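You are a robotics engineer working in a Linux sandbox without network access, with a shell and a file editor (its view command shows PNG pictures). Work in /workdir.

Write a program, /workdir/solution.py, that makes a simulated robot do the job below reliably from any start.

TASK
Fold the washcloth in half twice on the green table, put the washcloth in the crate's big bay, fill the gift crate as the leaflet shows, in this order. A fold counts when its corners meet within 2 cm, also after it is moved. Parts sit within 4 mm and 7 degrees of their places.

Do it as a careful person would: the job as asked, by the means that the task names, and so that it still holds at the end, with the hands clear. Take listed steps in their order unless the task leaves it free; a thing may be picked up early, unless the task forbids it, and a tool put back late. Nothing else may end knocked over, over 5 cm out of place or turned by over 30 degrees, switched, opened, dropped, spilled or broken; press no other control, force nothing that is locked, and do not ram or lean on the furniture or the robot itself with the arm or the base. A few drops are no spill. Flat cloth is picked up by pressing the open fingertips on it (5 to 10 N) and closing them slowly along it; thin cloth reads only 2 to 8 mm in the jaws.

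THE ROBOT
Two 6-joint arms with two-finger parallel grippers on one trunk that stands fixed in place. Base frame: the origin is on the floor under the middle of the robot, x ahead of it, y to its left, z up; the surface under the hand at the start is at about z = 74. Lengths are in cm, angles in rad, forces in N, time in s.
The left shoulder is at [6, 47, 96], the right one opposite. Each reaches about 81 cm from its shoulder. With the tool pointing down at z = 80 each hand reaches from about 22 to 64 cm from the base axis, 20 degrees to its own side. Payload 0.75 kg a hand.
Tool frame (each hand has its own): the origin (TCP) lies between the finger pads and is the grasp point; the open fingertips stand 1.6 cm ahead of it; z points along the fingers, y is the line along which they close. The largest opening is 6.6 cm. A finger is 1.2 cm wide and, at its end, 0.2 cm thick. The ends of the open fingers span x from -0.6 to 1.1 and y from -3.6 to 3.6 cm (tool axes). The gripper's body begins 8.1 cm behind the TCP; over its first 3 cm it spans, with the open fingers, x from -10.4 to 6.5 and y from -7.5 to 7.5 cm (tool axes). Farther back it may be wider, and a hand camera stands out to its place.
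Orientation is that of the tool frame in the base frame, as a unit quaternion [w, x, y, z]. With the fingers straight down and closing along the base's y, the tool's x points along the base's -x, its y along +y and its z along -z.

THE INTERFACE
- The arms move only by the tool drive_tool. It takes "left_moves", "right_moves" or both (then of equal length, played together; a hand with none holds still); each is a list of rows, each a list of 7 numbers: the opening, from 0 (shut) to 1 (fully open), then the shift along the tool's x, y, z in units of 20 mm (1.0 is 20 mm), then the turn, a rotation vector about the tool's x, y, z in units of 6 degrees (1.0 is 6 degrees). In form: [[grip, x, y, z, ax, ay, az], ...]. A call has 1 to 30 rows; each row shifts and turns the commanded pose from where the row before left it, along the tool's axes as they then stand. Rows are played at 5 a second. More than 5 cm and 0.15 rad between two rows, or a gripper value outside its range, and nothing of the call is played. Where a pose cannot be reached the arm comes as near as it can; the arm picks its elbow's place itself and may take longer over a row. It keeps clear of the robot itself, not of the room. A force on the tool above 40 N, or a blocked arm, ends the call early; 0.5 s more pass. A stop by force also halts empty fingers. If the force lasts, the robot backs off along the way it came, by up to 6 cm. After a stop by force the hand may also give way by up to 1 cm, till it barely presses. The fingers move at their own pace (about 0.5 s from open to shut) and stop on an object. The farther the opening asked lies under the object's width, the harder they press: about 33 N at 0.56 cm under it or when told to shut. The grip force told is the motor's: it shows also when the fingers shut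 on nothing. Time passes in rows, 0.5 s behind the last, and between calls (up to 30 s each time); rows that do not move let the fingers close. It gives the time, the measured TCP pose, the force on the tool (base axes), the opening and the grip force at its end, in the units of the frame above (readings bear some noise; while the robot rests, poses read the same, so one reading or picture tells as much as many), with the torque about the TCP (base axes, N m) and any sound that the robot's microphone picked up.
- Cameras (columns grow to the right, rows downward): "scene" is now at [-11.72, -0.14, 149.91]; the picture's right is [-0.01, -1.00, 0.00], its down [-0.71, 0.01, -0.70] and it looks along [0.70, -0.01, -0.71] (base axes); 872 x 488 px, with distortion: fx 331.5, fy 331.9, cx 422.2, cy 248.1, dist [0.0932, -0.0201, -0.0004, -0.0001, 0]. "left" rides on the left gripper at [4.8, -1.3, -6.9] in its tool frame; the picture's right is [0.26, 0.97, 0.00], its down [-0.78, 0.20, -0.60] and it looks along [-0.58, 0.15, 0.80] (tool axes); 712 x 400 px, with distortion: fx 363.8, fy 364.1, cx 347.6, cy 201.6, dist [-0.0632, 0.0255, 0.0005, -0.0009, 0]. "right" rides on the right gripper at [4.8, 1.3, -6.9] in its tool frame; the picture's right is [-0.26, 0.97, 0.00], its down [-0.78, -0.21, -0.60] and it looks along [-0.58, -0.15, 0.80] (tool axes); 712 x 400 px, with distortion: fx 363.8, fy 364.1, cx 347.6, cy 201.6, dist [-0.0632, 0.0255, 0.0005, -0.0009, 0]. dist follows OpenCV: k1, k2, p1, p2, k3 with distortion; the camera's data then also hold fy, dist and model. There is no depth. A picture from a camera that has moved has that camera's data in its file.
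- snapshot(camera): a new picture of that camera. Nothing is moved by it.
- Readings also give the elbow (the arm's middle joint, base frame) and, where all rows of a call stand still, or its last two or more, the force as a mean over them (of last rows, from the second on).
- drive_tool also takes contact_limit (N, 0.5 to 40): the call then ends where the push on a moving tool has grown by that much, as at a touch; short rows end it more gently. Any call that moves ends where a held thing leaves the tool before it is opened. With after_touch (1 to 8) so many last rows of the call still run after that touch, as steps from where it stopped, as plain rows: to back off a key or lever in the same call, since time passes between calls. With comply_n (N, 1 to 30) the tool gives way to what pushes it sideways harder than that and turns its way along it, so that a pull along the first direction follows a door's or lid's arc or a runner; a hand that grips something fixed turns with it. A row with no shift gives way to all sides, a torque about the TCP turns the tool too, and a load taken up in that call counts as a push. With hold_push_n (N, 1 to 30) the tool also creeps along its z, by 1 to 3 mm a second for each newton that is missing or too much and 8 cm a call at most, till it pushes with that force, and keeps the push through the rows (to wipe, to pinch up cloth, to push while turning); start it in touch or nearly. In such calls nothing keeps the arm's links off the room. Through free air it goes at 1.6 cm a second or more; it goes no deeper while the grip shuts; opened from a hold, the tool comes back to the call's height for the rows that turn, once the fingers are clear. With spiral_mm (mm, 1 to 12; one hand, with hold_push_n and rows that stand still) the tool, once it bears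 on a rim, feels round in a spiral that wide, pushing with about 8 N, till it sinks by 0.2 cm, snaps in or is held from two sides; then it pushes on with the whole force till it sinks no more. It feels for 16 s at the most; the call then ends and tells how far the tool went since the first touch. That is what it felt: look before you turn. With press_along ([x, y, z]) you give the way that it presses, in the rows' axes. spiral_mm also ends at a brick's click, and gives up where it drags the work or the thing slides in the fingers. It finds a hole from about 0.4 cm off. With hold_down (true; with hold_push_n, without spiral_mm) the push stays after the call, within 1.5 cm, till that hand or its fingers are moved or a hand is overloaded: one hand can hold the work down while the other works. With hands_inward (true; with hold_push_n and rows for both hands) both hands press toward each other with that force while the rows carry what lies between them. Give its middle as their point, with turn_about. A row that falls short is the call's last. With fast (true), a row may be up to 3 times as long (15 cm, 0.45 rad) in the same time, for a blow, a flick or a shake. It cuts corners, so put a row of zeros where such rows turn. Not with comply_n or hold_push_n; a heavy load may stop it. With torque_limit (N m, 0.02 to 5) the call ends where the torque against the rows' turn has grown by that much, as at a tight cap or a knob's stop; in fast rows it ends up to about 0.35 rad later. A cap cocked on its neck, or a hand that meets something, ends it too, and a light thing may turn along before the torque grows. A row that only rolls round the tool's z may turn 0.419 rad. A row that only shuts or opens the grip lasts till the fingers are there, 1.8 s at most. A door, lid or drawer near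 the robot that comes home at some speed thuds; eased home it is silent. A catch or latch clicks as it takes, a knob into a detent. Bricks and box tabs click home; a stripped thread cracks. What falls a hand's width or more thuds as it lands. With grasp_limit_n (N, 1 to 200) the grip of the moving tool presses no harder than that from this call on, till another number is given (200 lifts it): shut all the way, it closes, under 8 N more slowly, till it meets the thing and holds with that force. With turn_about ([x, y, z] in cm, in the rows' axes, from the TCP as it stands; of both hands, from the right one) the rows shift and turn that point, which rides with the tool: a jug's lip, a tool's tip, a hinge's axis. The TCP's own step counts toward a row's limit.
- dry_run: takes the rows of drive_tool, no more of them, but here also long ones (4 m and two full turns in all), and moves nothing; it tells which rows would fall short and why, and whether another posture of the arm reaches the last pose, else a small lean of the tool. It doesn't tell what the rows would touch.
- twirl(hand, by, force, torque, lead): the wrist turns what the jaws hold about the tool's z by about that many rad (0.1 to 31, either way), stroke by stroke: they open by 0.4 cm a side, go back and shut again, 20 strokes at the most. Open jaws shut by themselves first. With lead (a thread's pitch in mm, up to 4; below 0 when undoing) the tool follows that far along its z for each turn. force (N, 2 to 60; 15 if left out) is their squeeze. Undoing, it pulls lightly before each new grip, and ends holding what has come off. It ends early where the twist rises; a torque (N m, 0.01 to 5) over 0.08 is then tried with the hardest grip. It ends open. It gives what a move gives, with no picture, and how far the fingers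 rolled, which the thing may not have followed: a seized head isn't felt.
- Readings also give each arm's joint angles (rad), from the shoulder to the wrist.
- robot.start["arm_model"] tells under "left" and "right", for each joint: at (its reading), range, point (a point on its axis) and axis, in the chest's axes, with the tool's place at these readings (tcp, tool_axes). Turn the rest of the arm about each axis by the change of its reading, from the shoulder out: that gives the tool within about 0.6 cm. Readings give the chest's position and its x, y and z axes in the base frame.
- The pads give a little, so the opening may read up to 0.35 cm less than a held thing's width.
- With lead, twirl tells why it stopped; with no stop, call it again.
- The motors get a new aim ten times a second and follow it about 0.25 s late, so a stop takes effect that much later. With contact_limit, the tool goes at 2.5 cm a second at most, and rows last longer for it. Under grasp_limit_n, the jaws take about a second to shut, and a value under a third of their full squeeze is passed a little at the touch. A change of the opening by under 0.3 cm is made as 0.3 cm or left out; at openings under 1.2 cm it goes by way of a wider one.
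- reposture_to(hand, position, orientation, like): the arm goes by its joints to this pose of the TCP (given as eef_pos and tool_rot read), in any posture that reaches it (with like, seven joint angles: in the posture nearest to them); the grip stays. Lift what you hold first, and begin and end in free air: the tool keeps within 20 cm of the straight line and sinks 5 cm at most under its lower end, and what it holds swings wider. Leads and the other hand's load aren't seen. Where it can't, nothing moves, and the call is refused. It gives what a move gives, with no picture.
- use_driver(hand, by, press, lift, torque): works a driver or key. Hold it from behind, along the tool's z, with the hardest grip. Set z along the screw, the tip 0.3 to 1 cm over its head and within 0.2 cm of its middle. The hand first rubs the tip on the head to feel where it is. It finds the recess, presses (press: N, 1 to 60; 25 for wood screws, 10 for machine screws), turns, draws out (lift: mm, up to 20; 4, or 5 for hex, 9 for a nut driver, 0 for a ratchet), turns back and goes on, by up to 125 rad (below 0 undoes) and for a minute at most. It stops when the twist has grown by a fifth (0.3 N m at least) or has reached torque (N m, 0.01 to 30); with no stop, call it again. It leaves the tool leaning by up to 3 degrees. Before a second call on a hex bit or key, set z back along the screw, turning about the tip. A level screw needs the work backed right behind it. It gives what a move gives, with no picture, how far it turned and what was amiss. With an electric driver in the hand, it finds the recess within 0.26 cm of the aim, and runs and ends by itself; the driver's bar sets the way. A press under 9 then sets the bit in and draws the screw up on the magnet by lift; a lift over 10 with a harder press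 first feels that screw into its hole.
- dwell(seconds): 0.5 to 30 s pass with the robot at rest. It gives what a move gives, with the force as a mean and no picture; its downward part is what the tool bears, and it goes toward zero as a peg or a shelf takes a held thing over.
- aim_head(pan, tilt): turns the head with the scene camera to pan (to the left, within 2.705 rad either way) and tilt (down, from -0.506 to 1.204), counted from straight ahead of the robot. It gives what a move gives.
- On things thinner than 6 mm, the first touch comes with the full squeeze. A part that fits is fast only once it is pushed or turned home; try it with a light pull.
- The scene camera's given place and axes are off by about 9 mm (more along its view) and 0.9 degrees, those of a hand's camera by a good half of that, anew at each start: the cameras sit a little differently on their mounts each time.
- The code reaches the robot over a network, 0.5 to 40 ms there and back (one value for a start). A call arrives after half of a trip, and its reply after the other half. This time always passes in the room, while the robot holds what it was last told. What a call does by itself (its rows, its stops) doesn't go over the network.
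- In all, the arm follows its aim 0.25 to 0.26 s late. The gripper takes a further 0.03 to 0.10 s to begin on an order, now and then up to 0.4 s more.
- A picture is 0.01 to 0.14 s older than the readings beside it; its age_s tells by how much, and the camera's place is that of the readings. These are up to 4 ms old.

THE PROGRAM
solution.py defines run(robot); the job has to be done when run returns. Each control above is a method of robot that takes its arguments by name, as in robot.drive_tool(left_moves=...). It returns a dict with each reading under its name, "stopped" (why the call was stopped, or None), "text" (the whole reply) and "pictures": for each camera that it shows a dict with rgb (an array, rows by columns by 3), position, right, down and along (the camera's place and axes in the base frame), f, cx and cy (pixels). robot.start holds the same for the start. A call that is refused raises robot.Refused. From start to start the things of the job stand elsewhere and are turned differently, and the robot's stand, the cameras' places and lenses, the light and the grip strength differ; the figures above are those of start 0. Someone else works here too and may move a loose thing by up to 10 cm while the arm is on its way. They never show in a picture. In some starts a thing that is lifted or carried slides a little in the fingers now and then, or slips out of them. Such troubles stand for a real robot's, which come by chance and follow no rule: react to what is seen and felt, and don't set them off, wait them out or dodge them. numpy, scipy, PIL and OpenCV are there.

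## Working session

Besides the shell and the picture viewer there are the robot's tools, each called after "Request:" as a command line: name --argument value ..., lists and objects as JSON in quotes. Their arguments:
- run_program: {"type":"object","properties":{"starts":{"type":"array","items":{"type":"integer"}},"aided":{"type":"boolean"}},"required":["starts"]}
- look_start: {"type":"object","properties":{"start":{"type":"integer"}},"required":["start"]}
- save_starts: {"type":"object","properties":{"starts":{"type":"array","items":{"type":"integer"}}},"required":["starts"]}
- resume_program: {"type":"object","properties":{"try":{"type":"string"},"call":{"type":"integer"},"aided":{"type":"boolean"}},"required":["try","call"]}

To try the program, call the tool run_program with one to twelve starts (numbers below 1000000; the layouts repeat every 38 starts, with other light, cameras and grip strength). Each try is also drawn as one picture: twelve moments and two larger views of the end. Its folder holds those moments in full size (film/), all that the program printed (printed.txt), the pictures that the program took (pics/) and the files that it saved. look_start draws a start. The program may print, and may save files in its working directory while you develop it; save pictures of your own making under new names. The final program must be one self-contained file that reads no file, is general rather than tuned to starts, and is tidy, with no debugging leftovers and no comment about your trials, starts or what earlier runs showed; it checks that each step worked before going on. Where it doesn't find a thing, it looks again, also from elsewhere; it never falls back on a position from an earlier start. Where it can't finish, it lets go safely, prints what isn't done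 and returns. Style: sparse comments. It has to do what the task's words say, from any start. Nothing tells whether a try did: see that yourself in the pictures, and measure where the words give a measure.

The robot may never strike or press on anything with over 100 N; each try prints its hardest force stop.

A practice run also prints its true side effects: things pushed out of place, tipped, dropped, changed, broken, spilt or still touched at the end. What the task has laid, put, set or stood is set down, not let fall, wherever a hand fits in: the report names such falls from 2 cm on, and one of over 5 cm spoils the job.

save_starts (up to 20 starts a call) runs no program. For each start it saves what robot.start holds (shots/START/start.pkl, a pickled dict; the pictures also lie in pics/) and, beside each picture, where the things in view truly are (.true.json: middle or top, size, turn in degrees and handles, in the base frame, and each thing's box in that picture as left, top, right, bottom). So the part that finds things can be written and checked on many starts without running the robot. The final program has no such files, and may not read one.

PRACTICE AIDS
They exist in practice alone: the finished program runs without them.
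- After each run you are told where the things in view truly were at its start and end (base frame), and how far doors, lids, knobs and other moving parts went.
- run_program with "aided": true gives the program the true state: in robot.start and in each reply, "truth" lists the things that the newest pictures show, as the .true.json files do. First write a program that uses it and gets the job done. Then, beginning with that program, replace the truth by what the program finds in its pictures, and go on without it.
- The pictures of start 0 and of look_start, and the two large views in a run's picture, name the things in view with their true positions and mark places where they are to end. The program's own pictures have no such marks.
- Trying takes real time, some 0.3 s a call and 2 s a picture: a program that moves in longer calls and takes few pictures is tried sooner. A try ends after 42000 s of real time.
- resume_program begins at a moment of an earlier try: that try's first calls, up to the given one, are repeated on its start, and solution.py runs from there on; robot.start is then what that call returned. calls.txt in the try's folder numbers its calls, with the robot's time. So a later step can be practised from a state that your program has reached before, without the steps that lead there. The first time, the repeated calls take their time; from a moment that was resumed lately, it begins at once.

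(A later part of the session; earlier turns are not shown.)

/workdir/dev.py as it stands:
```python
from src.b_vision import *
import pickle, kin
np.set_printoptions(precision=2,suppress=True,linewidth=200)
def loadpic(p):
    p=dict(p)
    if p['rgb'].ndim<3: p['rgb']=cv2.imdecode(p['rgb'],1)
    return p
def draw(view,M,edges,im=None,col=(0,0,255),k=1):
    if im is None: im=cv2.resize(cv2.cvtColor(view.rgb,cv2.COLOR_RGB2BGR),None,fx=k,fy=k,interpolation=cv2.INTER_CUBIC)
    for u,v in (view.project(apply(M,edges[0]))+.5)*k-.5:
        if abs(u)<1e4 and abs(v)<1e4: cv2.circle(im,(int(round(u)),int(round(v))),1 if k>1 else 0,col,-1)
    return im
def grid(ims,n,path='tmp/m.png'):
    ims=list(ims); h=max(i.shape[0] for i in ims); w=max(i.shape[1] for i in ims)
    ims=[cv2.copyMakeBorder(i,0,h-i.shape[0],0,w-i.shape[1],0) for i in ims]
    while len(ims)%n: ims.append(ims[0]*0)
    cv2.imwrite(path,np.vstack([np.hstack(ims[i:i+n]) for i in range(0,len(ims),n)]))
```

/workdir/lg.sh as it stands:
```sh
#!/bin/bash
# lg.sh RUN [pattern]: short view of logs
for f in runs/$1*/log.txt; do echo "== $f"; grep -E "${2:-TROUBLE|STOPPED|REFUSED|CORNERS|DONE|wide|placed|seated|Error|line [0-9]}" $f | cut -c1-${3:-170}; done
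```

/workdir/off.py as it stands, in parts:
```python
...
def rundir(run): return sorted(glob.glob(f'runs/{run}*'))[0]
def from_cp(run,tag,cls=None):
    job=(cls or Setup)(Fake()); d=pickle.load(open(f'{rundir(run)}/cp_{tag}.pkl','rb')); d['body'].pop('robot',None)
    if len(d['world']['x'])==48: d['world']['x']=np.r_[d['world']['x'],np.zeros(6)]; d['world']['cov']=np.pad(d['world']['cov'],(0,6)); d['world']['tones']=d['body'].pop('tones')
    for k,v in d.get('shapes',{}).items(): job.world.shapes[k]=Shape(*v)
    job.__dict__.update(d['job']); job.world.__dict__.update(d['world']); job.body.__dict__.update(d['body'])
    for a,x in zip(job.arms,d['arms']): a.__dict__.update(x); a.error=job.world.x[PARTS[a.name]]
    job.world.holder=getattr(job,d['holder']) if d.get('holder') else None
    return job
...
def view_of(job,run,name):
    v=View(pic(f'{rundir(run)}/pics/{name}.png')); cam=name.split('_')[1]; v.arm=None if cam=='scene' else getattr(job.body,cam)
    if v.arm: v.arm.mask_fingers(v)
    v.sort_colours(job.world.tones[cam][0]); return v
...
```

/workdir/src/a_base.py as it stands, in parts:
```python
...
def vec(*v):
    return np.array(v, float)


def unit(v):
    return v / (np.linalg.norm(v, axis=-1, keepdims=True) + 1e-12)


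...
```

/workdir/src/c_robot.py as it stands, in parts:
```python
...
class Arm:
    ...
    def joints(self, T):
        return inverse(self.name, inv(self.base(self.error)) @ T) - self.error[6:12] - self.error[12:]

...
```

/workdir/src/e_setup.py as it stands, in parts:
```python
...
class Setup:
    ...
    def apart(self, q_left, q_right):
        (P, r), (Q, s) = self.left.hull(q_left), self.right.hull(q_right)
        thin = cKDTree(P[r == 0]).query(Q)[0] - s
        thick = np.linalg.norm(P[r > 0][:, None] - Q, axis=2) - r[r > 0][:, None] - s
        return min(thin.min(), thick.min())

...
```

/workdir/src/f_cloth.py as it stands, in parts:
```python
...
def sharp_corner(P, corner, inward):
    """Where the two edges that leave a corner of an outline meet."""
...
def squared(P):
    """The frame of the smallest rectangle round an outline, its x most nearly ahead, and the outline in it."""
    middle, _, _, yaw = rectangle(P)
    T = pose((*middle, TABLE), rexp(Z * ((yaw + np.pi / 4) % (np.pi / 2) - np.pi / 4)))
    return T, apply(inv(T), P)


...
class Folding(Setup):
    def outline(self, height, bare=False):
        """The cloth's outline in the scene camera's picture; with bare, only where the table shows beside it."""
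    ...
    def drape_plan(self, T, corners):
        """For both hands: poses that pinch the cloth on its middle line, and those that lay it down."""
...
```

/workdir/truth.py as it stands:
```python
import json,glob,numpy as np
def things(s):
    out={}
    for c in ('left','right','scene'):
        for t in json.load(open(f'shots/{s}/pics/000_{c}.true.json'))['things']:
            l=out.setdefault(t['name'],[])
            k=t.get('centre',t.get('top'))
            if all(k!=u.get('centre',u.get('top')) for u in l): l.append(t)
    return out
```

Request:
run_program --starts '[55,54]' --aided true

```text
start 55: the program ran to its end; ended at 588 s after 430 calls; force stops 2, the hardest at 45 N; side effects: gc card is still touched; picture: runs/050_start55/film.png
truly, at the start (base frame, cm): washcloth middle [40.4, 4.0, 74.4], its own corners [[25.5, 18.6, 74.3], [25.5, -10.8, 74.3], [54.8, -10.5, 74.4], [55.3, 18.5, 74.3]], 99% lying open; green table top [65.5, -3.0, 74.0], turned -90.0 degrees; crate's big bay top [38.3, -23.3, 74.6], turned -90.0 degrees; long divider middle [46.2, 37.1, 76.5], turned -115.0 degrees; short divider middle [43.5, 41.9, 76.5], turned -115.0 degrees; short divider middle [39.4, 43.8, 76.5], turned -115.0 degrees; gift card middle [37.1, 33.4, 77.2], turned -115.0 degrees; bath oil bottle middle [71.6, -49.0, 78.9], turned 128.0 degrees; bath foam bottle middle [59.5, -47.2, 78.9], turned 89.0 degrees; bath salt jar middle [69.2, -34.8, 77.7], turned -129.0 degrees; body scrub jar middle [54.9, -54.1, 77.7], turned -99.0 degrees; body butter jar middle [56.3, -23.1, 77.2], turned -170.0 degrees; clay mask jar middle [69.3, -21.5, 77.2], turned -15.0 degrees; gift crate middle [38.0, -30.0, 76.6], turned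 -90.0 degrees; divider rack middle [42.2, 39.0, 74.7], turned -115.0 degrees; gift leaflet middle [72.9, 10.2, 87.3], turned -90.0 degrees
truly, at the end (base frame, cm): washcloth middle [40.7, -20.5, 76.0], its own corners [[47.2, -13.8, 76.4], [47.4, -14.7, 78.3], [47.4, -13.8, 78.4], [47.6, -13.8, 77.5]], 25% lying open; green table top [65.5, -3.0, 74.0], turned -90.0 degrees; crate's big bay top [38.7, -23.2, 74.6], turned -91.0 degrees; long divider middle [38.4, -40.0, 76.7], turned 179.0 degrees; short divider middle [41.7, -40.0, 76.7], turned -91.0 degrees; short divider middle [35.2, -39.9, 76.7], turned -91.0 degrees; gift card middle [32.6, -50.3, 97.1], turned 180.0 degrees; bath oil bottle middle [44.7, -36.7, 79.5], turned 83.0 degrees; bath foam bottle middle [44.9, -43.1, 79.5], turned 27.0 degrees; bath salt jar middle [38.6, -36.8, 78.3], turned 174.0 degrees; body scrub jar middle [38.3, -43.2, 78.3], turned -137.0 degrees; body butter jar middle [32.0, -36.5, 77.8], turned 122.0 degrees; clay mask jar middle [31.9, -43.2, 77.8], turned -83.0 degrees; divider rack middle [42.1, 39.0, 74.7], turned -115.0 degrees; gift crate middle [38.3, -29.9, 76.6], turned -91.0 degrees
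TROUBLE the gift card the card plate does not go in

start 54: the program ran to its end; ended at 504 s after 328 calls; force stops 0; side effects: none; picture: runs/050_start54/film.png
truly, at the start (base frame, cm): washcloth middle [50.6, 1.2, 74.4], its own corners [[36.0, 16.3, 74.3], [35.4, -13.1, 74.3], [64.6, -13.6, 74.4], [65.8, 15.4, 74.3]], 99% lying open; green table top [70.5, -8.0, 74.0], turned -90.0 degrees; crate's big bay top [43.3, -28.3, 74.6], turned -90.0 degrees; long divider middle [44.8, 35.7, 76.5], turned -50.0 degrees; short divider middle [39.3, 35.3, 76.5], turned -50.0 degrees; short divider middle [35.8, 32.5, 76.5], turned -50.0 degrees; gift card middle [44.2, 25.9, 77.2], turned -50.0 degrees; bath oil bottle middle [77.5, -48.6, 78.9], turned -37.0 degrees; bath foam bottle middle [69.6, -20.3, 78.9], turned 150.0 degrees; bath salt jar middle [71.3, -36.4, 77.7], turned 25.0 degrees; body scrub jar middle [66.2, -48.6, 77.7], turned -169.0 degrees; body butter jar middle [61.9, -28.6, 77.2], turned -96.0 degrees; clay mask jar middle [62.4, -36.4, 77.2], turned -102.0 degrees; gift crate middle [43.0, -35.0, 76.6], turned -90.0 degrees; divider rack middle [41.3, 32.9, 74.7], turned -50.0 degrees
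truly, at the end (base frame, cm): washcloth middle [45.4, -26.5, 76.1], its own corners [[47.3, -19.1, 74.9], [51.8, -22.3, 79.2], [52.5, -19.7, 75.9], [52.6, -18.8, 75.5]], 24% lying open; green table top [70.5, -8.0, 74.0], turned -90.0 degrees; crate's big bay top [43.3, -28.4, 74.6], turned -90.0 degrees; long divider middle [43.3, -45.1, 76.7], turned 180.0 degrees; short divider middle [46.5, -45.2, 76.7], turned -90.0 degrees; short divider middle [40.0, -45.1, 76.7], turned 90.0 degrees; gift card middle [45.1, 26.4, 77.2], turned -49.0 degrees; bath oil bottle middle [49.5, -42.0, 79.5], turned 39.0 degrees; bath foam bottle middle [49.5, -48.5, 79.5], turned 171.0 degrees; bath salt jar middle [43.2, -42.0, 78.3], turned -29.0 degrees; body scrub jar middle [43.1, -48.4, 78.3], turned 148.0 degrees; body butter jar middle [36.7, -42.0, 77.8], turned 171.0 degrees; clay mask jar middle [36.9, -48.4, 77.8], turned -158.0 degrees; gift crate middle [43.0, -35.1, 76.6], turned -90.0 degrees; divider rack middle [41.9, 33.1, 74.7], turned -49.0 degrees
TROUBLE the gift card the rack does not stay in sight
```

```bash
cd /workdir && ./lg.sh 050 "TROUBLE|STOPPED|REFUSED|CORNERS|DONE|placed|trailing|pinch|entry|seat|Error|line [0-9]" 175
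```

```text
== runs/050_start54/log.txt
019 DONE finding things 27.90
022 CORNERS before fold_first [ 36.   16.3  74.3  35.4 -13.1  74.3  64.6 -13.6  74.4  65.8  15.4  74.3] xy [29.41 41.38 29.81 29.2  41.67 29.02] 3d 41.67
031 pinch None (([-0.79  1.12  0.01] 0.40) ([-0.7  -0.73 -0.08] 0.52))
033 REFUSED reposture_to it found no way there; nothing moved
034 REFUSED reposture_to it found no way there; nothing moved
040 CORNERS before fold_second [ 41.4  15.5  74.3  44.1 -13.7  74.3  47.  -12.7  74.5  48.1  16.8  74.3] xy [29.32 28.75  6.82  3.07 30.76 29.52] 3d 30.76
049 pinch None (([-0.84  0.49 -0.09] 0.70))
059 CORNERS before stow [41.9 12.8 74.3 46.2 10.2 80.  48.2 13.2 74.9 48.5 14.1 74.3] xy [5.02 6.31 6.73 3.61 4.53 0.95] 3d 7.60
066 pinch None (([-0.68  0.4  -0.26] 1.34))
071 trailing 6.95 29.67
078 CORNERS end [ 47.3 -19.1  74.9  51.8 -22.3  79.2  52.5 -19.7  75.9  52.6 -18.8  75.5] xy [5.52 5.23 5.31 2.69 3.59 0.91] 3d 7.00
078 DONE the washcloth 127.60
106 entry None [0.08 0.04 0.05 0.   0.01 0.  ] [-3.1  0.8  0.4]
109 seat None True [-0.19  0.04 -0.04 -0.    0.    0.  ] [ 0.1 -1.4  6.9] 0.19 (true [  0.1 -10.    2.7] est [  0.18 -10.06   2.68] yaw -180.00 179.80 tilt 0 0.10 crate [ 43.3
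111 DONE the long divider 171.80
134 entry None [-0.    0.   -0.08 -0.   -0.    0.  ] [-0.5  0.1  1.2]
137 seat None True [-0.08 -0.11 -0.24 -0.   -0.   -0.  ] [0.1 0.4 2.3] 0.20 (true [  3.3 -10.1   2.9] est [  3.36 -10.07   2.85] yaw -90.00 -89.80 tilt 0 0.20 crate [ 43.3 -35
139 DONE the first short divider 212.80
167 entry None [ 0.07 -0.01  0.03  0.    0.    0.  ] [ 1.4 -0.5  0.4]
170 seat None True [-0.14 -0.04 -0.13  0.   -0.   -0.  ] [-2.4 -1.3  8.3] 0.13 (true [ -3.3 -10.    2.7] est [-3.22 -9.99  2.74] yaw 90.00 -89.90 tilt 0 0.10 crate [ 43.3 -35.
172 DONE the second short divider 261.80
194 placed [0.   0.22 0.  ] (true [ 6.2 -6.9  5.5] est [ 6.5  -6.62  5.48] yaw 39.00 45.00 tilt 0 0.00 crate [ 43.3 -35.1])
194 DONE the orange jar 296.50
218 placed [-0.05  0.02 -0.02] (true [  6.2 -13.4   5.5] est [  6.45 -13.34   5.46] yaw 171.00 45.00 tilt 0 0.00 crate [ 43.3 -35.1])
218 DONE the blue jar 331.80
240 placed [-0.09 -0.06  0.01] (true [-0.1 -6.9  4.3] est [-0.09 -6.9   4.31] yaw -29.00 -45.00 tilt 0 0.00 crate [ 43.3 -35.1])
240 DONE the pink jar 363.60
262 placed [-0.13 -0.01 -0.01] (true [ -0.2 -13.3   4.3] est [ -0.13 -13.37   4.29] yaw 148.00 -45.00 tilt 0 0.00 crate [ 43.3 -35.1])
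262 DONE the green jar 394.30
283 placed [-0.04 -0.08 -0.01] (true [-6.6 -6.9  3.8] est [-6.54 -6.92  3.79] yaw 171.00 -45.00 tilt 0 0.00 crate [ 43.3 -35.1])
283 DONE the white jar 425.10
306 placed [ 0.17 -0.01 -0.02] (true [ -6.4 -13.3   3.8] est [ -6.33 -13.37   3.78] yaw -158.00 -45.00 tilt 0 0.00 crate [ 43.3 -35.1])
306 DONE the black jar 455.50
322 TROUBLE the gift card the rack does not stay in sight
328 DONE the gift card 503.60
328 DONE clearing the hands 503.60
== runs/050_start55/log.txt
019 DONE finding things 27.10
022 CORNERS before fold_first [ 25.5  18.6  74.3  25.5 -10.8  74.3  54.8 -10.5  74.4  55.3  18.5  74.3] xy [29.4  41.3  29.8  29.3  41.79 29.  ] 3d 41.79
031 pinch None (([-0.43  0.67 -0.17] 0.40) ([-0.63 -0.5   0.11] 0.37))
040 CORNERS before fold_second [45.3 20.9 74.3 44.  -8.7 74.3 45.1 -7.7 74.8 46.2 21.9 74.7] xy [29.63 28.6   1.35  1.49 30.68 29.62] 3d 30.68
048 pinch None (([-0.7   0.58  0.15] 0.77))
058 CORNERS before stow [45.4 13.  74.3 45.3 13.  76.1 46.1 14.2 75.4 46.4 14.  74.7] xy [0.1  1.39 1.41 1.44 1.49 0.36] 3d 2.04
066 pinch None (([-0.51  0.51  0.18] 1.19))
071 trailing 7.44 30.11
078 CORNERS end [ 46.7 -13.8  76.4  46.9 -14.7  78.3  46.8 -13.8  78.4  47.1 -13.8  77.6] xy [0.92 0.1  0.4  0.91 0.92 0.3 ] 3d 2.11
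078 DONE the washcloth 124.80
103 entry None [ 0.07 -0.    0.11 -0.    0.    0.  ] [ 3.2  0.6 -2.6]
106 seat None True [ 0.08 -0.02 -0.21 -0.    0.   -0.  ] [-1.1 -0.4  5.1] 0.12 (true [ -0.1 -10.1   2.7] est [ -0.07 -10.09   2.77] yaw -180.00 -179.80 tilt 0 0.30 crate [ 38.
108 DONE the long divider 163.50
131 entry None [ 0.01 -0.02  0.07  0.    0.    0.  ] [ 0.5 -0.6  1.9]
134 seat None True [-0.12 -0.08 -0.35  0.   -0.01  0.  ] [-5.1 -0.4 15.3] 0.35 (true [  3.3 -10.1   2.9] est [  3.35 -10.02   2.95] yaw -90.00 -90.20 tilt 2 0.60 crate [ 38.3 
136 DONE the first short divider 201.00
161 entry None [ 0.02  0.07  0.04 -0.01  0.    0.  ] [-2.4  0.4  0.9]
164 seat None True [-0.12 -0.05 -0.23  0.   -0.   -0.01] [ 1.5 -0.6  4.5] 0.17 (true [ -3.2 -10.1   2.7] est [ -3.22 -10.01   2.81] yaw -90.00 -89.60 tilt 0 0.20 crate [ 38.3 
166 DONE the second short divider 241.50
186 placed [-0.14  0.01 -0.  ] (true [ 6.3 -6.8  5.5] est [ 6.36 -6.83  5.48] yaw 84.00 -45.00 tilt 0 0.00 crate [ 38.3 -30. ])
186 DONE the orange jar 271.30
209 placed [0.11 0.12 0.02] (true [  6.5 -13.2   5.5] est [  6.61 -13.24   5.5 ] yaw 28.00 -45.00 tilt 0 0.00 crate [ 38.3 -30. ])
209 DONE the blue jar 299.80
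230 placed [ 0.09 -0.11  0.  ] (true [ 0.1 -7.   4.3] est [ 0.09 -6.95  4.3 ] yaw 175.00 -45.00 tilt 0 0.00 crate [ 38.3 -30. ])
230 DONE the pink jar 330.40
250 placed [ 0.29  0.05 -0.01] (true [  0.2 -13.3   4.3] est [  0.29 -13.31   4.29] yaw -136.00 -45.00 tilt 0 0.00 crate [ 38.3 -30. ])
261 placed [-0.03 -0.09 -0.01] (true [ -0.1 -13.4   4.3] est [ -0.03 -13.45   4.29] yaw -136.00 -45.00 tilt 0 0.00 crate [ 38.3 -30. ])
261 DONE the green jar 368.60
271 STOPPED drive_tool stopped in row 6 (right hand): the held thing left the tool; the commanded pose is now the measured one
295 placed [ 0.04  0.06 -0.01] (true [-6.5 -6.8  3.8] est [-6.46 -6.78  3.79] yaw 123.00 -45.00 tilt 0 0.00 crate [ 38.3 -30. ])
295 DONE the white jar 416.60
336 placed [ 0.13 -0.06 -0.01] (true [ -6.5 -13.4   3.8] est [ -6.37 -13.42   3.79] yaw -82.00 -45.00 tilt 0 0.00 crate [ 38.3 -30.1])
336 DONE the black jar 474.00
362 entry None [-0.33 -0.16  0.01  0.01 -0.   -0.  ] [ 0.1 -2.9 -0.1]
363 STOPPED drive_tool stopped in row 2 (right hand): the force on the tool changed by as much as was asked; the commanded pose now lies on the row's line, as far along as the
365 seat stopped in row 2 (right hand): the force on the tool changed by as much as was asked; the commanded pose now lies on the row's line, as far along as the tool got True
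376 entry None [-0.52 -0.07 -0.11  0.01 -0.01 -0.  ] [3.9 7.9 5.8]
377 STOPPED drive_tool stopped in row 3 (right hand): the force on the tool changed by as much as was asked; the commanded pose now lies on the row's line, as far along as the
379 seat stopped in row 3 (right hand): the force on the tool changed by as much as was asked; the commanded pose now lies on the row's line, as far along as the tool got True
392 entry None [-0.9  -0.06 -0.19  0.01 -0.02 -0.01] [-4.4 11.3 27.3]
395 seat None True [-0.94 -0.34 -0.53  0.03 -0.02 -0.02] [-6.1  6.5 34.9] 1.67 (true [-10.3    6.52   6.  ] est [-9.92  6.84  5.25] yaw -90.00 -89.50 tilt 17 2.40 crate [ 38.4
406 entry None [-0.56  0.01 -0.07  0.   -0.01 -0.01] [-12.6  -2.8  33.6]
407 STOPPED drive_tool stopped in row 3 (right hand): the force on the tool passed its limit at 45 N (the readings are from after the stop); the commanded pose is now the meas
409 seat stopped in row 3 (right hand): the force on the tool passed its limit at 45 N (the readings are from after the stop); the commanded pose is now the measured one True 
421 STOPPED drive_tool stopped in row 1 (right hand): the force on the tool passed its limit at 40 N (the readings are from after the stop); the commanded pose is now the meas
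421 entry None [-0.45  0.01 -0.57  0.   -0.02 -0.  ] [-1.2  0.8  1.6]
422 STOPPED drive_tool stopped in row 2 (right hand): the force on the tool changed by as much as was asked; the commanded pose now lies on the row's line, as far along as the
424 seat stopped in row 2 (right hand): the force on the tool changed by as much as was asked; the commanded pose now lies on the row's line, as far along as the tool got True
425 TROUBLE the gift card the card plate does not go in
428 DONE the gift card 583.00
430 DONE clearing the hands 588.50
```

```bash
cd /workdir
awk '$1>=19 && $1<=60' runs/050_start54/log.txt | grep -v -E "observe|wide| jar |fit " | cut -c1-200; ls runs/050_start54/film; ls runs/050_start54/pics | grep png | head -24 | tr '\n' ' '; sed -n 22,42p runs/050_start54/calls.txt | tr '\n' ';'
```

```text
019 DONE finding things 27.90
019 CHECKPOINT s0 call 19
022 cloth [50.22  0.72] [30.7  29.56]
022 CORNERS before fold_first [ 36.   16.3  74.3  35.4 -13.1  74.3  64.6 -13.6  74.4  65.8  15.4  74.3] xy [29.41 41.38 29.81 29.2  41.67 29.02] 3d 41.67
022 CHECKPOINT pre_fold_first call 22
031 pinch None (([-0.79  1.12  0.01] 0.40) ([-0.7  -0.73 -0.08] 0.52))
033 REFUSED reposture_to it found no way there; nothing moved
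034 REFUSED reposture_to it found no way there; nothing moved
034 lifted None (0.38 0.50)
040 cloth [40.2   1.26] [14.99 31.13]
040 CORNERS before fold_second [ 41.4  15.5  74.3  44.1 -13.7  74.3  47.  -12.7  74.5  48.1  16.8  74.3] xy [29.32 28.75  6.82  3.07 30.76 29.52] 3d 30.76
040 CHECKPOINT pre_fold_second call 40
049 pinch None (([-0.84  0.49 -0.09] 0.70))
051 lifted None (0.61)
053 drawn [ 0.34  2.8   0.    0.    0.   -0.01] 0.80 -15.39 -0.10 15.27
055 crease 0.33 -0.10 0.37 -0.13
059 cloth [41.58  5.71] [16.74 16.2 ]
059 CORNERS before stow [41.9 12.8 74.3 46.2 10.2 80.  48.2 13.2 74.9 48.5 14.1 74.3] xy [5.02 6.31 6.73 3.61 4.53 0.95] 3d 7.60
059 CHECKPOINT pre_stow call 59
00_0s.png
01_36s.png
02_73s.png
03_101s.png
04_128s.png
05_179s.png
06_236s.png
07_284s.png
08_335s.png
09_397s.png
10_466s.png
11_504s.png
000_left.png 000_right.png 000_scene.png 004_left.png 005_right.png 008_scene.png 010_left.png 011_right.png 014_left.png 015_right.png 018_left.png 019_right.png 023_left.png 026_scene.png 027_scene.png 034_scene.png 048_scene.png 049_scene.png 056_scene.png 064_scene.png 066_scene.png 070_scene.png 071_scene.png 076_scene.png 22 35.6 s snapshot;23 40.6 s drive_tool;24 41.3 s drive_tool;25 42.1 s drive_tool;26 42.8 s drive_tool;27 43.5 s drive_tool;28 43.6 s snapshot;29 45.2 s drive_tool;30 46.5 s drive_tool;31 54.1 s drive_tool;32 55.2 s drive_tool;33 57.4 s drive_tool;34 61.4 s drive_tool;35 63.5 s drive_tool;36 67.5 s drive_tool;37 67.6 s snapshot;38 67.9 s snapshot;39 71.8 s drive_tool;40 72.6 s drive_tool;41 73.3 s drive_tool;42 74.0 s drive_tool;
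```

```bash
cd /workdir && python3 - <<'EOF'
import glob,cv2
from dev import grid
fs=sorted(glob.glob('runs/050_start54/pics/*scene.png'))[3:9]
ims=[]
for f in fs:
    im=cv2.imread(f)[110:370,270:560]; im=cv2.resize(im,None,fx=1.7,fy=1.7,interpolation=cv2.INTER_CUBIC); cv2.putText(im,f.split('/')[-1][:3],(3,14),0,.45,(0,0,255),1); ims.append(im)
grid(ims,3)
EOF
```

```text
(no output)
```

View /workdir/tmp/m.png

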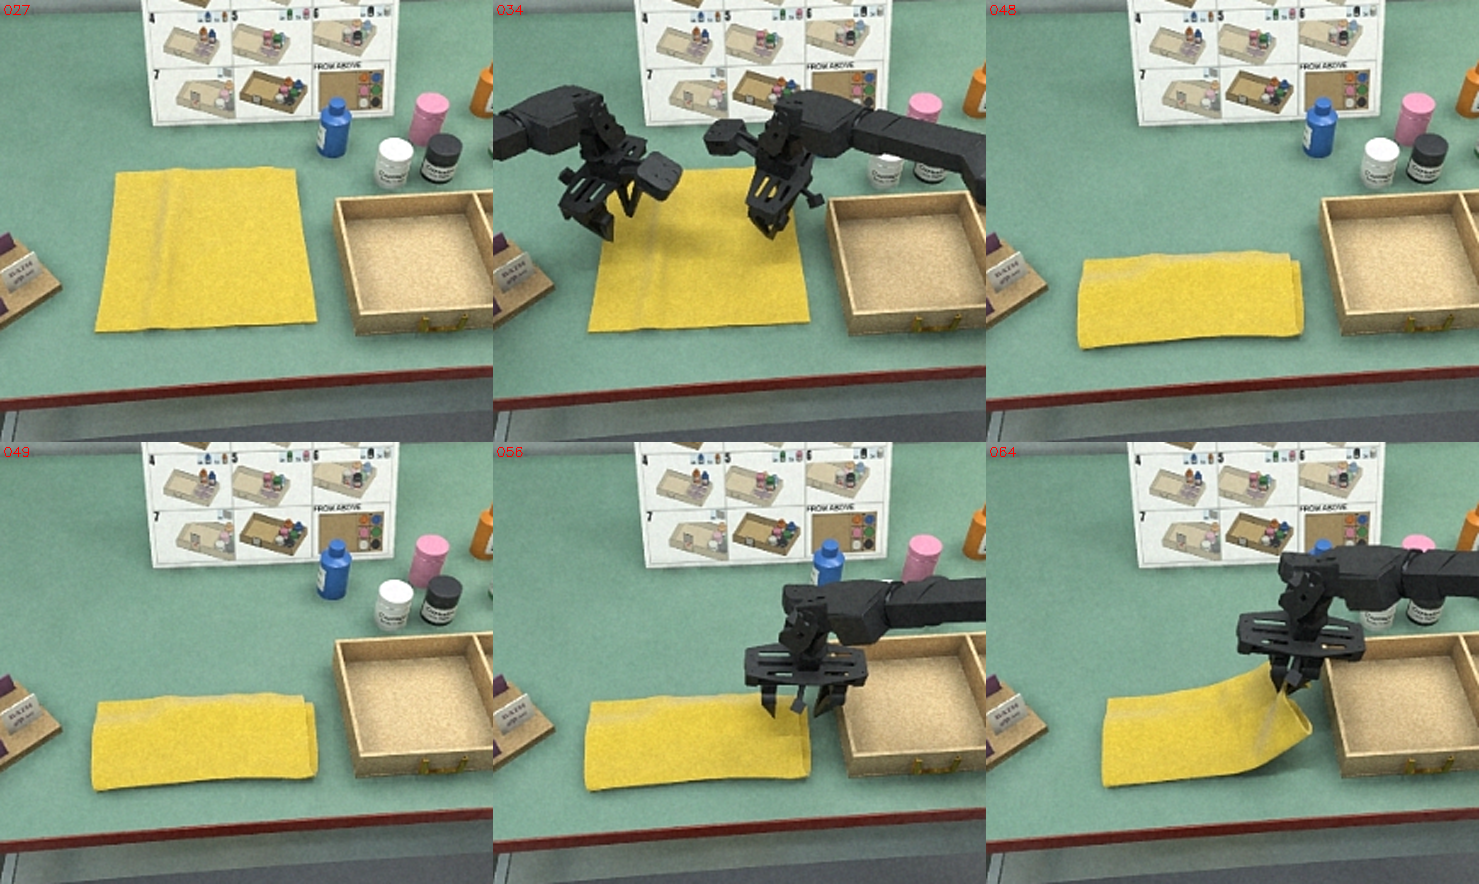

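```bash
cd /workdir && cat > t31.py <<'EOF'
from off import *
for run,n in (('050_start54','027'),('050_start55',None),('043','027'),('042','027'),('037','026')):
    job=from_cp(run,'pre_fold_first',Job)
    fs=sorted(glob.glob(rundir(run)+'/pics/*scene.png')); n=n or fs[3].split('/')[-1][:3]
    v=view_of(job,run,n+'_scene'); job.world.look=lambda: v
    T,Q=squared(job.outline(0.3)); Q=Q[:,:2]
    corners = np.array([sharp_corner(Q, Q[np.argmax(Q @ d)], -unit(vec(*d))) for d in ((-1, 1), (-1, -1), (1, -1), (1, 1))])
    plan=job.drape_plan(T,corners); L,R=job.arms
    print(run,'apart',[round(job.apart(L.joints(a),R.joints(b)),1) for a,b in zip([plan[L][0][0],plan[L][0][-1],*plan[L][1]],[plan[R][0][0],plan[R][0][-1],*plan[R][1]])],
      'lean',[np.degrees(np.arccos(-plan[a][0][-1][2,2])).round() for a in job.arms],'pinch',plan[L][0][-1][:3,3],plan[R][0][-1][:3,3],'top',plan[L][1][1][:3,3],plan[R][1][1][:3,3])
EOF
python3 t31.py; awk '$1>=306' runs/050_start54/log.txt | grep -v -E " jar |fit " | cut -c1-200
```

```text
050_start54 apart [np.float64(5.7), np.float64(1.9), np.float64(1.9), np.float64(2.3), np.float64(2.3), np.float64(2.3)] lean [np.float64(5.0), np.float64(5.0)] pinch [50.18 12.05 75.84] [ 49.34 -10.43  75.84] top [49.59 13.02 90.34] [49.59 -9.86 90.34]
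050_start55 apart [np.float64(5.2), np.float64(0.9), np.float64(0.9), np.float64(1.3), np.float64(1.3), np.float64(1.3)] lean [np.float64(5.0), np.float64(5.0)] pinch [39.95 15.89 75.84] [39.85 -5.64 75.84] top [49.59 19.04 90.34] [49.59 -2.84 90.34]
043 apart [np.float64(6.0), np.float64(4.3), np.float64(4.3), np.float64(4.6), np.float64(4.6), np.float64(4.6)] lean [np.float64(5.0), np.float64(13.0)] pinch [51.75 15.34 75.84] [52.05 -7.46 75.93] top [49.59 18.13 90.34] [49.6  -4.97 90.31]
042 apart [np.float64(5.7), np.float64(2.0), np.float64(2.0), np.float64(2.3), np.float64(2.3), np.float64(2.3)] lean [np.float64(5.0), np.float64(5.0)] pinch [44.73  5.63 75.84] [ 44.02 -16.94  75.84] top [49.59  8.47 90.34] [ 49.59 -14.4   90.34]
037 apart [np.float64(5.6), np.float64(1.9), np.float64(1.9), np.float64(2.3), np.float64(2.3), np.float64(2.3)] lean [np.float64(5.0), np.float64(5.0)] pinch [41.94 16.51 75.84] [41.42 -6.01 75.84] top [49.59 17.63 90.34] [49.59 -5.25 90.34]
306 observe crate right 0.78 0.31 [-0.02  0.06  0.04  0.    0.   -0.  ]
306 wide 1 0.73 4.28 (0.73 4.20)
306 observe held right 0.73 4.28 [-0.09  0.01 -0.11 -0.01  0.04  0.  ]
306 placed [ 0.17 -0.01 -0.02] (true [ -6.4 -13.3   3.8] est [ -6.33 -13.37   3.78] yaw -158.00 -45.00 tilt 0 0.00 crate [ 43.3 -35.1])
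306 CHECKPOINT s10 call 306
308 wide 1 0.04 0.77 (0.39 0.60)
308 observe rack left 0.04 0.77 [ 0.14 -0.    0.09 -0.   -0.01 -0.  ]
310 observe crate None 0.94 0.08 [-0.02 -0.01 -0.01 -0.    0.   -0.  ]
310 observe rack None 0.87 8.55 [ 0.03  0.23  0.2   0.   -0.    0.  ]
312 wide 1 0.05 0.58 (0.32 0.77)
312 observe rack left 0.05 0.58 [ 0.12 -0.    0.08 -0.   -0.   -0.  ]
314 observe crate None 0.94 0.10 [-0.03 -0.01 -0.01 -0.    0.   -0.  ]
314 observe rack None 0.85 7.70 [ 0.02  0.21  0.19  0.   -0.    0.  ]
316 wide 1 0.05 0.95 (0.32 0.85)
316 observe rack left 0.05 0.95 [ 0.15 -0.    0.1  -0.   -0.01 -0.  ]
318 observe crate None 0.94 0.12 [-0.03 -0.01 -0.01 -0.    0.   -0.  ]
318 observe rack None 0.86 6.80 [ 0.03  0.2   0.18  0.   -0.    0.  ]
320 wide 1 0.05 0.76 (0.36 0.78)
320 observe rack left 0.05 0.76 [ 0.14 -0.    0.09 -0.   -0.01 -0.  ]
322 observe crate None 0.94 0.11 [-0.03 -0.01 -0.01 -0.    0.   -0.  ]
322 observe rack None 0.88 6.69 [ 0.02  0.2   0.18  0.   -0.    0.  ]
322 TROUBLE the gift card the rack does not stay in sight
322 CHECKPOINT trouble11 call 322
328 DONE the gift card 503.60
328 CHECKPOINT s11 call 328
328 DONE clearing the hands 503.60
328 CHECKPOINT s12 call 328
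```

```bash
cd /workdir && awk '$1>=337' runs/050_start55/log.txt | grep -v -E " jar |fit |STOPPED" | sed -E 's/stopped in row.*(got|one) /STOP /' | cut -c1-210
```

```text
338 observe rack left 0.87 3.41 [-0.04 -0.03  0.13 -0.   -0.    0.  ]
342 left grip [ 0.13  0.09  0.05  0.    0.01 -0.01] 0.09
343 drawn 0.09 (true [-1.1 63.6  8.1] est [-1.1  63.47  8.07] yaw -114.00 -114.70 tilt 1 0.40 crate [ 38.3 -30.1])
345 observe held None 0.95 3.87 [-0.03 -0.13 -0.28 -0.    0.03 -0.  ]
346 observe held right 0.98 1.92 [ 0.11  0.17 -0.2   0.    0.01  0.  ]
350 right grip None [-0.06 -0.01  0.03 -0.    0.   -0.  ] 0.09 (true [-3.9 31.3  8.3] est [-3.89 31.19  8.4 ] yaw -91.00 -90.70 tilt 5 2.40 crate [ 38.3 -30.1])
354 observe crate None 0.97 0.33 [-0.03 -0.05 -0.   -0.    0.   -0.  ]
354 wide 1 0.70 0.51 (0.71 0.16)
354 observe held None 0.70 0.51 [ 0.13 -0.08  0.03 -0.    0.    0.  ]
354 observe crate right 1.00 2.05 [-0.05 -0.17 -0.02 -0.    0.   -0.  ]
354 observe held right 0.83 1.50 [-0.1   0.01  0.1   0.    0.   -0.01]
354 hover (true [-10.7   5.8  10. ] est [-10.71   5.53  10.11] yaw -90.00 -90.20 tilt 14 12.10 crate [ 38.3 -30.1])
362 entry None [-0.33 -0.16  0.01  0.01 -0.   -0.  ] [ 0.1 -2.9 -0.1]
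365 observe crate None 0.93 7.98 [ 0.14  0.18  0.03  0.   -0.   -0.  ]
365 wide 1 0.43 0.12 (0.45 0.25)
365 wide 3 0.43 0.12 (0.69 1.95)
365 observe held None 0.69 1.95 [-1.49 -0.03 -0.35 -0.    0.38 -0.  ]
365 wide 1 0.55 1.05 (0.69 7.12)
365 observe crate right 0.55 1.05 [ 0.15  0.03  0.1   0.   -0.01 -0.  ]
365 wide 1 0.42 1.22 (0.41 0.86)
365 wide 3 0.42 1.22 (0.47 0.29)
365 observe held right 0.42 1.22 [ 0.23  0.08  0.09  0.01 -0.05  0.  ]
365 seat STOP True [-0.54 -0.13 -0.89  0.   -0.   -0.01] [ 0.9 -0.9 -0.9] 2.86 (true [-10.39   6.32   6.1 ] est [-10.2    6.8    5.16] yaw -89.00 -89.60 tilt 23 22.50 crate [ 38.48 -29.9 ])
370 observe crate None 0.95 7.72 [ 0.16  0.16  0.04  0.   -0.   -0.  ]
370 wide 1 0.61 2.13 (0.62 1.21)
370 observe held None 0.61 2.13 [ 0.33 -0.09  0.03 -0.   -0.09  0.  ]
370 observe crate right 0.85 2.11 [ 0.09  0.1   0.07  0.   -0.   -0.  ]
370 wide 1 0.45 0.78 (0.70 1.43)
370 observe held right 0.70 1.43 [-0.43  0.07  0.08  0.    0.09  0.  ]
370 hover (true [-10.78   5.41  11.2 ] est [-10.6    5.86  10.48] yaw -90.00 -89.50 tilt 13 12.70 crate [ 38.48 -29.9 ])
376 entry None [-0.52 -0.07 -0.11  0.01 -0.01 -0.  ] [3.9 7.9 5.8]
379 observe crate None 0.93 7.50 [ 0.13  0.16  0.03  0.   -0.   -0.  ]
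379 observe held None 0.77 0.27 [ 0.07 -0.05 -0.02  0.    0.    0.  ]
379 wide 1 0.00 0.00 (0.00 0.00)
379 observe crate right 0.00 0.00 [0. 0. 0. 0. 0. 0.]
379 wide 1 0.00 0.00 (0.32 1.44)
379 wide 3 0.00 0.00 (0.55 18.63)
379 observe held right 0.00 0.00 [ 0.  0. -0.  0.  0. -0.]
379 seat STOP True [-0.89 -0.17 -1.06  0.02 -0.03 -0.  ] [ 1.7  1.9 -0.9] 1.93 (true [-10.39   6.32   6.  ] est [-10.1    7.03   5.48] yaw -90.00 -89.70 tilt 17 2.20 crate [ 38.48 -29.9 ])
384 observe crate None 0.96 8.15 [ 0.18  0.16  0.05  0.   -0.   -0.  ]
384 wide 1 0.42 0.77 (0.44 0.14)
384 wide 3 0.42 0.77 (0.55 2.43)
384 observe held None 0.42 0.77 [-0.12  0.08 -0.07  0.   -0.    0.  ]
384 observe crate right 0.84 1.92 [ 0.25  0.12  0.12  0.   -0.01 -0.  ]
384 wide 1 0.42 0.28 (0.65 3.25)
384 wide 3 0.42 0.28 (0.79 1.24)
384 observe held right 0.79 1.24 [ 1.37 -0.02  0.68 -0.   -0.31  0.01]
384 hover (true [-11.07   4.91  10.7 ] est [-10.87   4.94  10.58] yaw -90.00 -89.20 tilt 7 6.00 crate [ 38.48 -29.9 ])
392 entry None [-0.9  -0.06 -0.19  0.01 -0.02 -0.01] [-4.4 11.3 27.3]
395 observe crate None 0.94 7.08 [ 0.13  0.14  0.04  0.   -0.   -0.  ]
395 observe held None 0.77 0.33 [-0.05  0.09  0.05  0.    0.01 -0.  ]
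395 wide 1 0.00 0.00 (0.00 0.00)
395 observe crate right 0.00 0.00 [0. 0. 0. 0. 0. 0.]
395 wide 1 0.00 0.00 (0.00 0.00)
395 wide 3 0.00 0.00 (0.00 0.00)
395 observe held right 0.00 0.00 [0. 0. 0. 0. 0. 0.]
395 seat None True [-0.94 -0.34 -0.53  0.03 -0.02 -0.02] [-6.1  6.5 34.9] 1.67 (true [-10.3    6.52   6.  ] est [-9.92  6.84  5.25] yaw -90.00 -89.50 tilt 17 2.40 crate [ 38.48 -29.9 ])
399 observe crate None 0.99 6.22 [ 0.19  0.11  0.07  0.   -0.    0.  ]
399 wide 1 0.37 0.67 (0.76 1.68)
399 observe held None 0.76 1.68 [ 0.68  0.06  0.55 -0.   -0.08  0.  ]
399 wide 1 0.65 1.71 (1.00 0.27)
399 observe crate right 1.00 0.27 [ 0.33  0.01  0.04  0.   -0.   -0.01]
399 wide 1 0.53 1.16 (0.79 3.33)
399 observe held right 0.79 3.33 [ 0.13 -0.01  0.2   0.   -0.14  0.01]
399 hover (true [-11.35   3.9    9.5 ] est [-11.44   3.91   9.5 ] yaw -90.00 -88.60 tilt 10 3.50 crate [ 38.48 -29.9 ])
406 entry None [-0.56  0.01 -0.07  0.   -0.01 -0.01] [-12.6  -2.8  33.6]
409 observe crate None 0.97 0.21 [-0.05  0.12 -0.01  0.    0.   -0.  ]
409 wide 1 0.57 1.01 (0.72 6.76)
409 observe held None 0.72 6.76 [ 0.67  0.07  0.19 -0.01 -0.27 -0.  ]
409 wide 1 0.00 0.00 (0.00 0.00)
409 observe crate right 0.00 0.00 [0. 0. 0. 0. 0. 0.]
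409 observe held right 0.79 0.37 [-0.03  0.01  0.03 -0.    0.01 -0.  ]
409 seat STOP True [-1.03 -0.02 -0.97  0.   -0.02 -0.01] [-2.1 -0.2  3.3] 2.73 (true [-10.3    6.52   6.1 ] est [-10.26   6.49   5.91] yaw -91.00 -89.70 tilt 15 14.20 crate [ 38.48 -29.9 ])
414 observe crate None 0.97 0.06 [-0.01  0.01  0.    0.    0.   -0.  ]
414 wide 1 0.60 0.87 (0.81 1.58)
414 observe held None 0.81 1.58 [ 0.61  0.01 -0.19  0.   -0.12  0.  ]
414 observe crate right 0.92 0.40 [-0.01 -0.06 -0.05 -0.    0.   -0.  ]
414 observe held right 0.91 3.83 [-0.19 -0.01  0.17 -0.    0.03 -0.01]
414 hover (true [-10.68   5.71  10.2 ] est [-10.78   5.57  10.25] yaw -91.00 -90.00 tilt 8 6.80 crate [ 38.48 -29.9 ])
421 entry None [-0.45  0.01 -0.57  0.   -0.02 -0.  ] [-1.2  0.8  1.6]
424 observe crate None 0.99 0.28 [ 0.03  0.03  0.    0.   -0.   -0.  ]
424 wide 1 0.64 0.40 (0.72 0.76)
424 observe held None 0.64 0.40 [ 0.01  0.05  0.04  0.    0.01 -0.  ]
424 observe crate right 0.82 1.42 [ 0.12 -0.05  0.01 -0.   -0.   -0.  ]
424 wide 1 0.47 0.25 (0.64 1.33)
424 observe held right 0.47 0.25 [-0.    0.02  0.    0.    0.   -0.  ]
424 seat STOP True [-1.4  -0.01 -1.25  0.   -0.03 -0.  ] [-0.3  0.5  1.5] 2.48 (true [-10.29   6.12   6.4 ] est [-10.33   6.05   6.4 ] yaw -91.00 -89.90 tilt 9 1.90 crate [ 38.58 -29.9 ])
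425 TROUBLE the gift card the card plate does not go in
425 CHECKPOINT trouble11 call 425
428 DONE the gift card 583.00
428 CHECKPOINT s11 call 428
430 DONE clearing the hands 588.50
430 CHECKPOINT s12 call 430
```

```bash
cd /workdir && grep -E "rack|left grip|drawn" runs/050_start54/log.txt | awk '$1>=78 && $1<=200' | cut -c1-150; ls runs/050_start54/pics | grep left.png | tr '\n' ' '; echo; awk '$1>=262 && $1<=336' runs/050_start55/log.txt | grep -v -E " jar [a-z]+ \[|fit |observe (crate|rack) None|wide" | cut -c1-170
```

```text
083 observe rack left 0.79 3.98 [-0.41  0.27 -0.03  0.01  0.01  0.01]
087 left grip [-0.13 -0.02 -0.02  0.   -0.   -0.01] 0.18
088 drawn 0.18 (true [ 1.3 70.8  7.3] est [ 1.39 70.77  7.35] yaw -50.00 -50.40 tilt 1 0.50 crate [ 43.3 -35.1])
113 observe rack left 0.81 1.05 [-0.07  0.08 -0.06 -0.    0.    0.01]
117 left grip [-0.07 -0.01  0.01  0.   -0.    0.  ] 0.18
118 drawn 0.18 (true [-4.  70.6  7.4] est [-3.98 70.54  7.4 ] yaw -50.00 -50.20 tilt 0 0.20 crate [ 43.3 -35.1])
141 observe rack left 0.55 2.21 [-0.05 -0.09  0.1   0.    0.    0.01]
143 observe rack None 0.89 0.51 [ 0.01 -0.06 -0.01 -0.   -0.    0.  ]
145 observe rack left 0.75 1.51 [-0.03 -0.07  0.11  0.    0.    0.  ]
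149 left grip [ 0.06  0.65  0.33  0.    0.01 -0.01] 0.18
150 drawn 0.18 (true [-6.9 67.8  7.3] est [-7.07 68.1   7.34] yaw -49.00 130.20 tilt 1 0.30 crate [ 43.3 -35.1])
174 observe rack None 0.80 13.64 [ 0.05  0.3   0.26  0.   -0.    0.  ]
196 observe rack None 0.81 11.64 [ 0.04  0.27  0.24  0.   -0.    0.  ]
000_left.png 004_left.png 010_left.png 014_left.png 018_left.png 023_left.png 100_left.png 133_left.png 164_left.png 168_left.png 339_left.png 343_left.png 347_left.png 351_left.png 
265 observe held right 0.98 0.92 [ 0.09 -0.02 -0.11  0.    0.01  0.  ]
268 observe held right 1.00 0.03 [-0.04 -0.   -0.   -0.    0.    0.  ]
269 at jar None [-0.08 -0.11 -0.    0.   -0.    0.  ] [ 0.7 -0.3  1.8]
271 STOPPED drive_tool stopped in row 6 (right hand): the held thing left the tool; the commanded pose is now the measured one
271 lifted 0.00 (true [18.   6.1  3.2] est [18.15  6.83  7.94] yaw -167.00 25.80 tilt 0 0.50 crate [ 38.3 -30. ])
278 observe held right 1.00 0.69 [ 0.08 -0.04 -0.09  0.    0.01  0.  ]
281 observe held right 1.00 0.07 [-0.04 -0.01  0.01  0.    0.   -0.  ]
282 at jar None [-0.05 -0.06 -0.06  0.   -0.    0.01] [0.5 0.4 2.3]
284 lifted 5.06 (true [17.9  5.9  7.6] est [17.99  6.    7.58] yaw -167.00 24.60 tilt 1 0.70 crate [ 38.3 -30. ])
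286 observe held right 0.99 0.21 [-0.12  0.03  0.02  0.01  0.01 -0.  ]
286 observe crate right 0.72 0.70 [ 0.03 -0.01 -0.06  0.   -0.   -0.  ]
289 hover (true [-6.5 -6.7  9. ] est [-6.48 -6.73  9.06] yaw 123.00 -45.00 tilt 0 0.20 crate [ 38.3 -30. ])
290 low None [ 0.13  0.29 -0.54 -0.    0.   -0.  ] [0.6 0.  1.3]
293 down None [ 0.    0.02 -0.03 -0.01 -0.    0.01] [-1.2 -0.3  9.3] (true [-6.5 -6.8  3.8] est [-6.48 -6.81  3.83] yaw 123.00 -45.30 tilt 0 0.40 crate [ 38.3 -30. ])
295 observe crate right 0.76 0.52 [ 0.03  0.03  0.05 -0.   -0.    0.  ]
295 observe held right 0.97 0.78 [-0.11  0.09 -0.05  0.    0.02  0.  ]
295 placed [ 0.04  0.06 -0.01] (true [-6.5 -6.8  3.8] est [-6.46 -6.78  3.79] yaw 123.00 -45.00 tilt 0 0.00 crate [ 38.3 -30. ])
295 DONE the white jar 416.60
295 CHECKPOINT s9 call 295
299 observe held right 0.92 0.57 [ 0.23 -0.1  -0.05 -0.    0.01  0.  ]
303 observe held right 0.92 0.87 [-0.12  0.03  0.04 -0.    0.01  0.  ]
304 at jar None [ 0.02 -0.01 -0.08  0.   -0.    0.01] [-7.7 -3.2  1.2]
306 lifted 5.06 (true [30.7  8.4  7.3] est [30.82  8.48  7.28] yaw -15.00 21.80 tilt 1 1.00 crate [ 38.3 -30. ])
308 observe held right 0.84 0.04 [-0.04 -0.03  0.01 -0.   -0.   -0.  ]
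309 low None [ 0.11 -0.   -0.19  0.    0.01  0.01] [-1.8 -0.8 -0.3]
313 down None [-0.33  0.07 -0.14 -0.   -0.01 -0.01] [-3.9 -2.2  0.7] (true [24.2  8.5  3.5] est [24.19  8.5   3.48] yaw -12.00 24.90 tilt 1 0.60 crate [ 38.3 -30. ])
318 observe held right 0.87 2.09 [ 0.19 -0.19 -0.14 -0.01  0.02  0.  ]
322 observe held right 0.86 1.26 [-0.11 -0.   -0.03 -0.01 -0.    0.  ]
323 at jar None [ 0.05 -0.15  0.15  0.    0.01  0.01] [-3.7 -1.4  1.3]
326 lifted 5.06 (true [24.2  8.6  7.9] est [24.36  8.7   7.89] yaw -11.00 25.00 tilt 0 0.40 crate [ 38.3 -30. ])
328 observe held right 0.79 0.22 [-0.05  0.02  0.13  0.    0.    0.  ]
328 observe crate right 0.81 0.17 [ 0.01  0.04  0.01  0.    0.   -0.  ]
331 hover (true [ -6.5 -13.2   9.2] est [ -6.41 -13.23   9.14] yaw -81.00 -44.90 tilt 1 0.20 crate [ 38.3 -30. ])
332 low None [ 0.08  0.14 -0.64 -0.   -0.   -0.  ] [-0.2 -1.1  0.5]
334 down None [-0.12  0.06  0.08  0.   -0.   -0.  ] [-6.1 -2.1 16.6] (true [ -6.5 -13.4   3.8] est [ -6.36 -13.42   3.74] yaw -81.00 -44.90 tilt 0 0.30 crate [ 38.3 -30. 
336 observe crate right 0.72 0.34 [-0.03 -0.06 -0.06 -0.    0.    0.  ]
336 observe held right 0.79 1.46 [-0.03  0.03 -0.05 -0.    0.03  0.  ]
336 placed [ 0.13 -0.06 -0.01] (true [ -6.5 -13.4   3.8] est [ -6.37 -13.42   3.79] yaw -82.00 -45.00 tilt 0 0.00 crate [ 38.3 -30.1])
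336 DONE the black jar 474.00
336 CHECKPOINT s10 call 336
```

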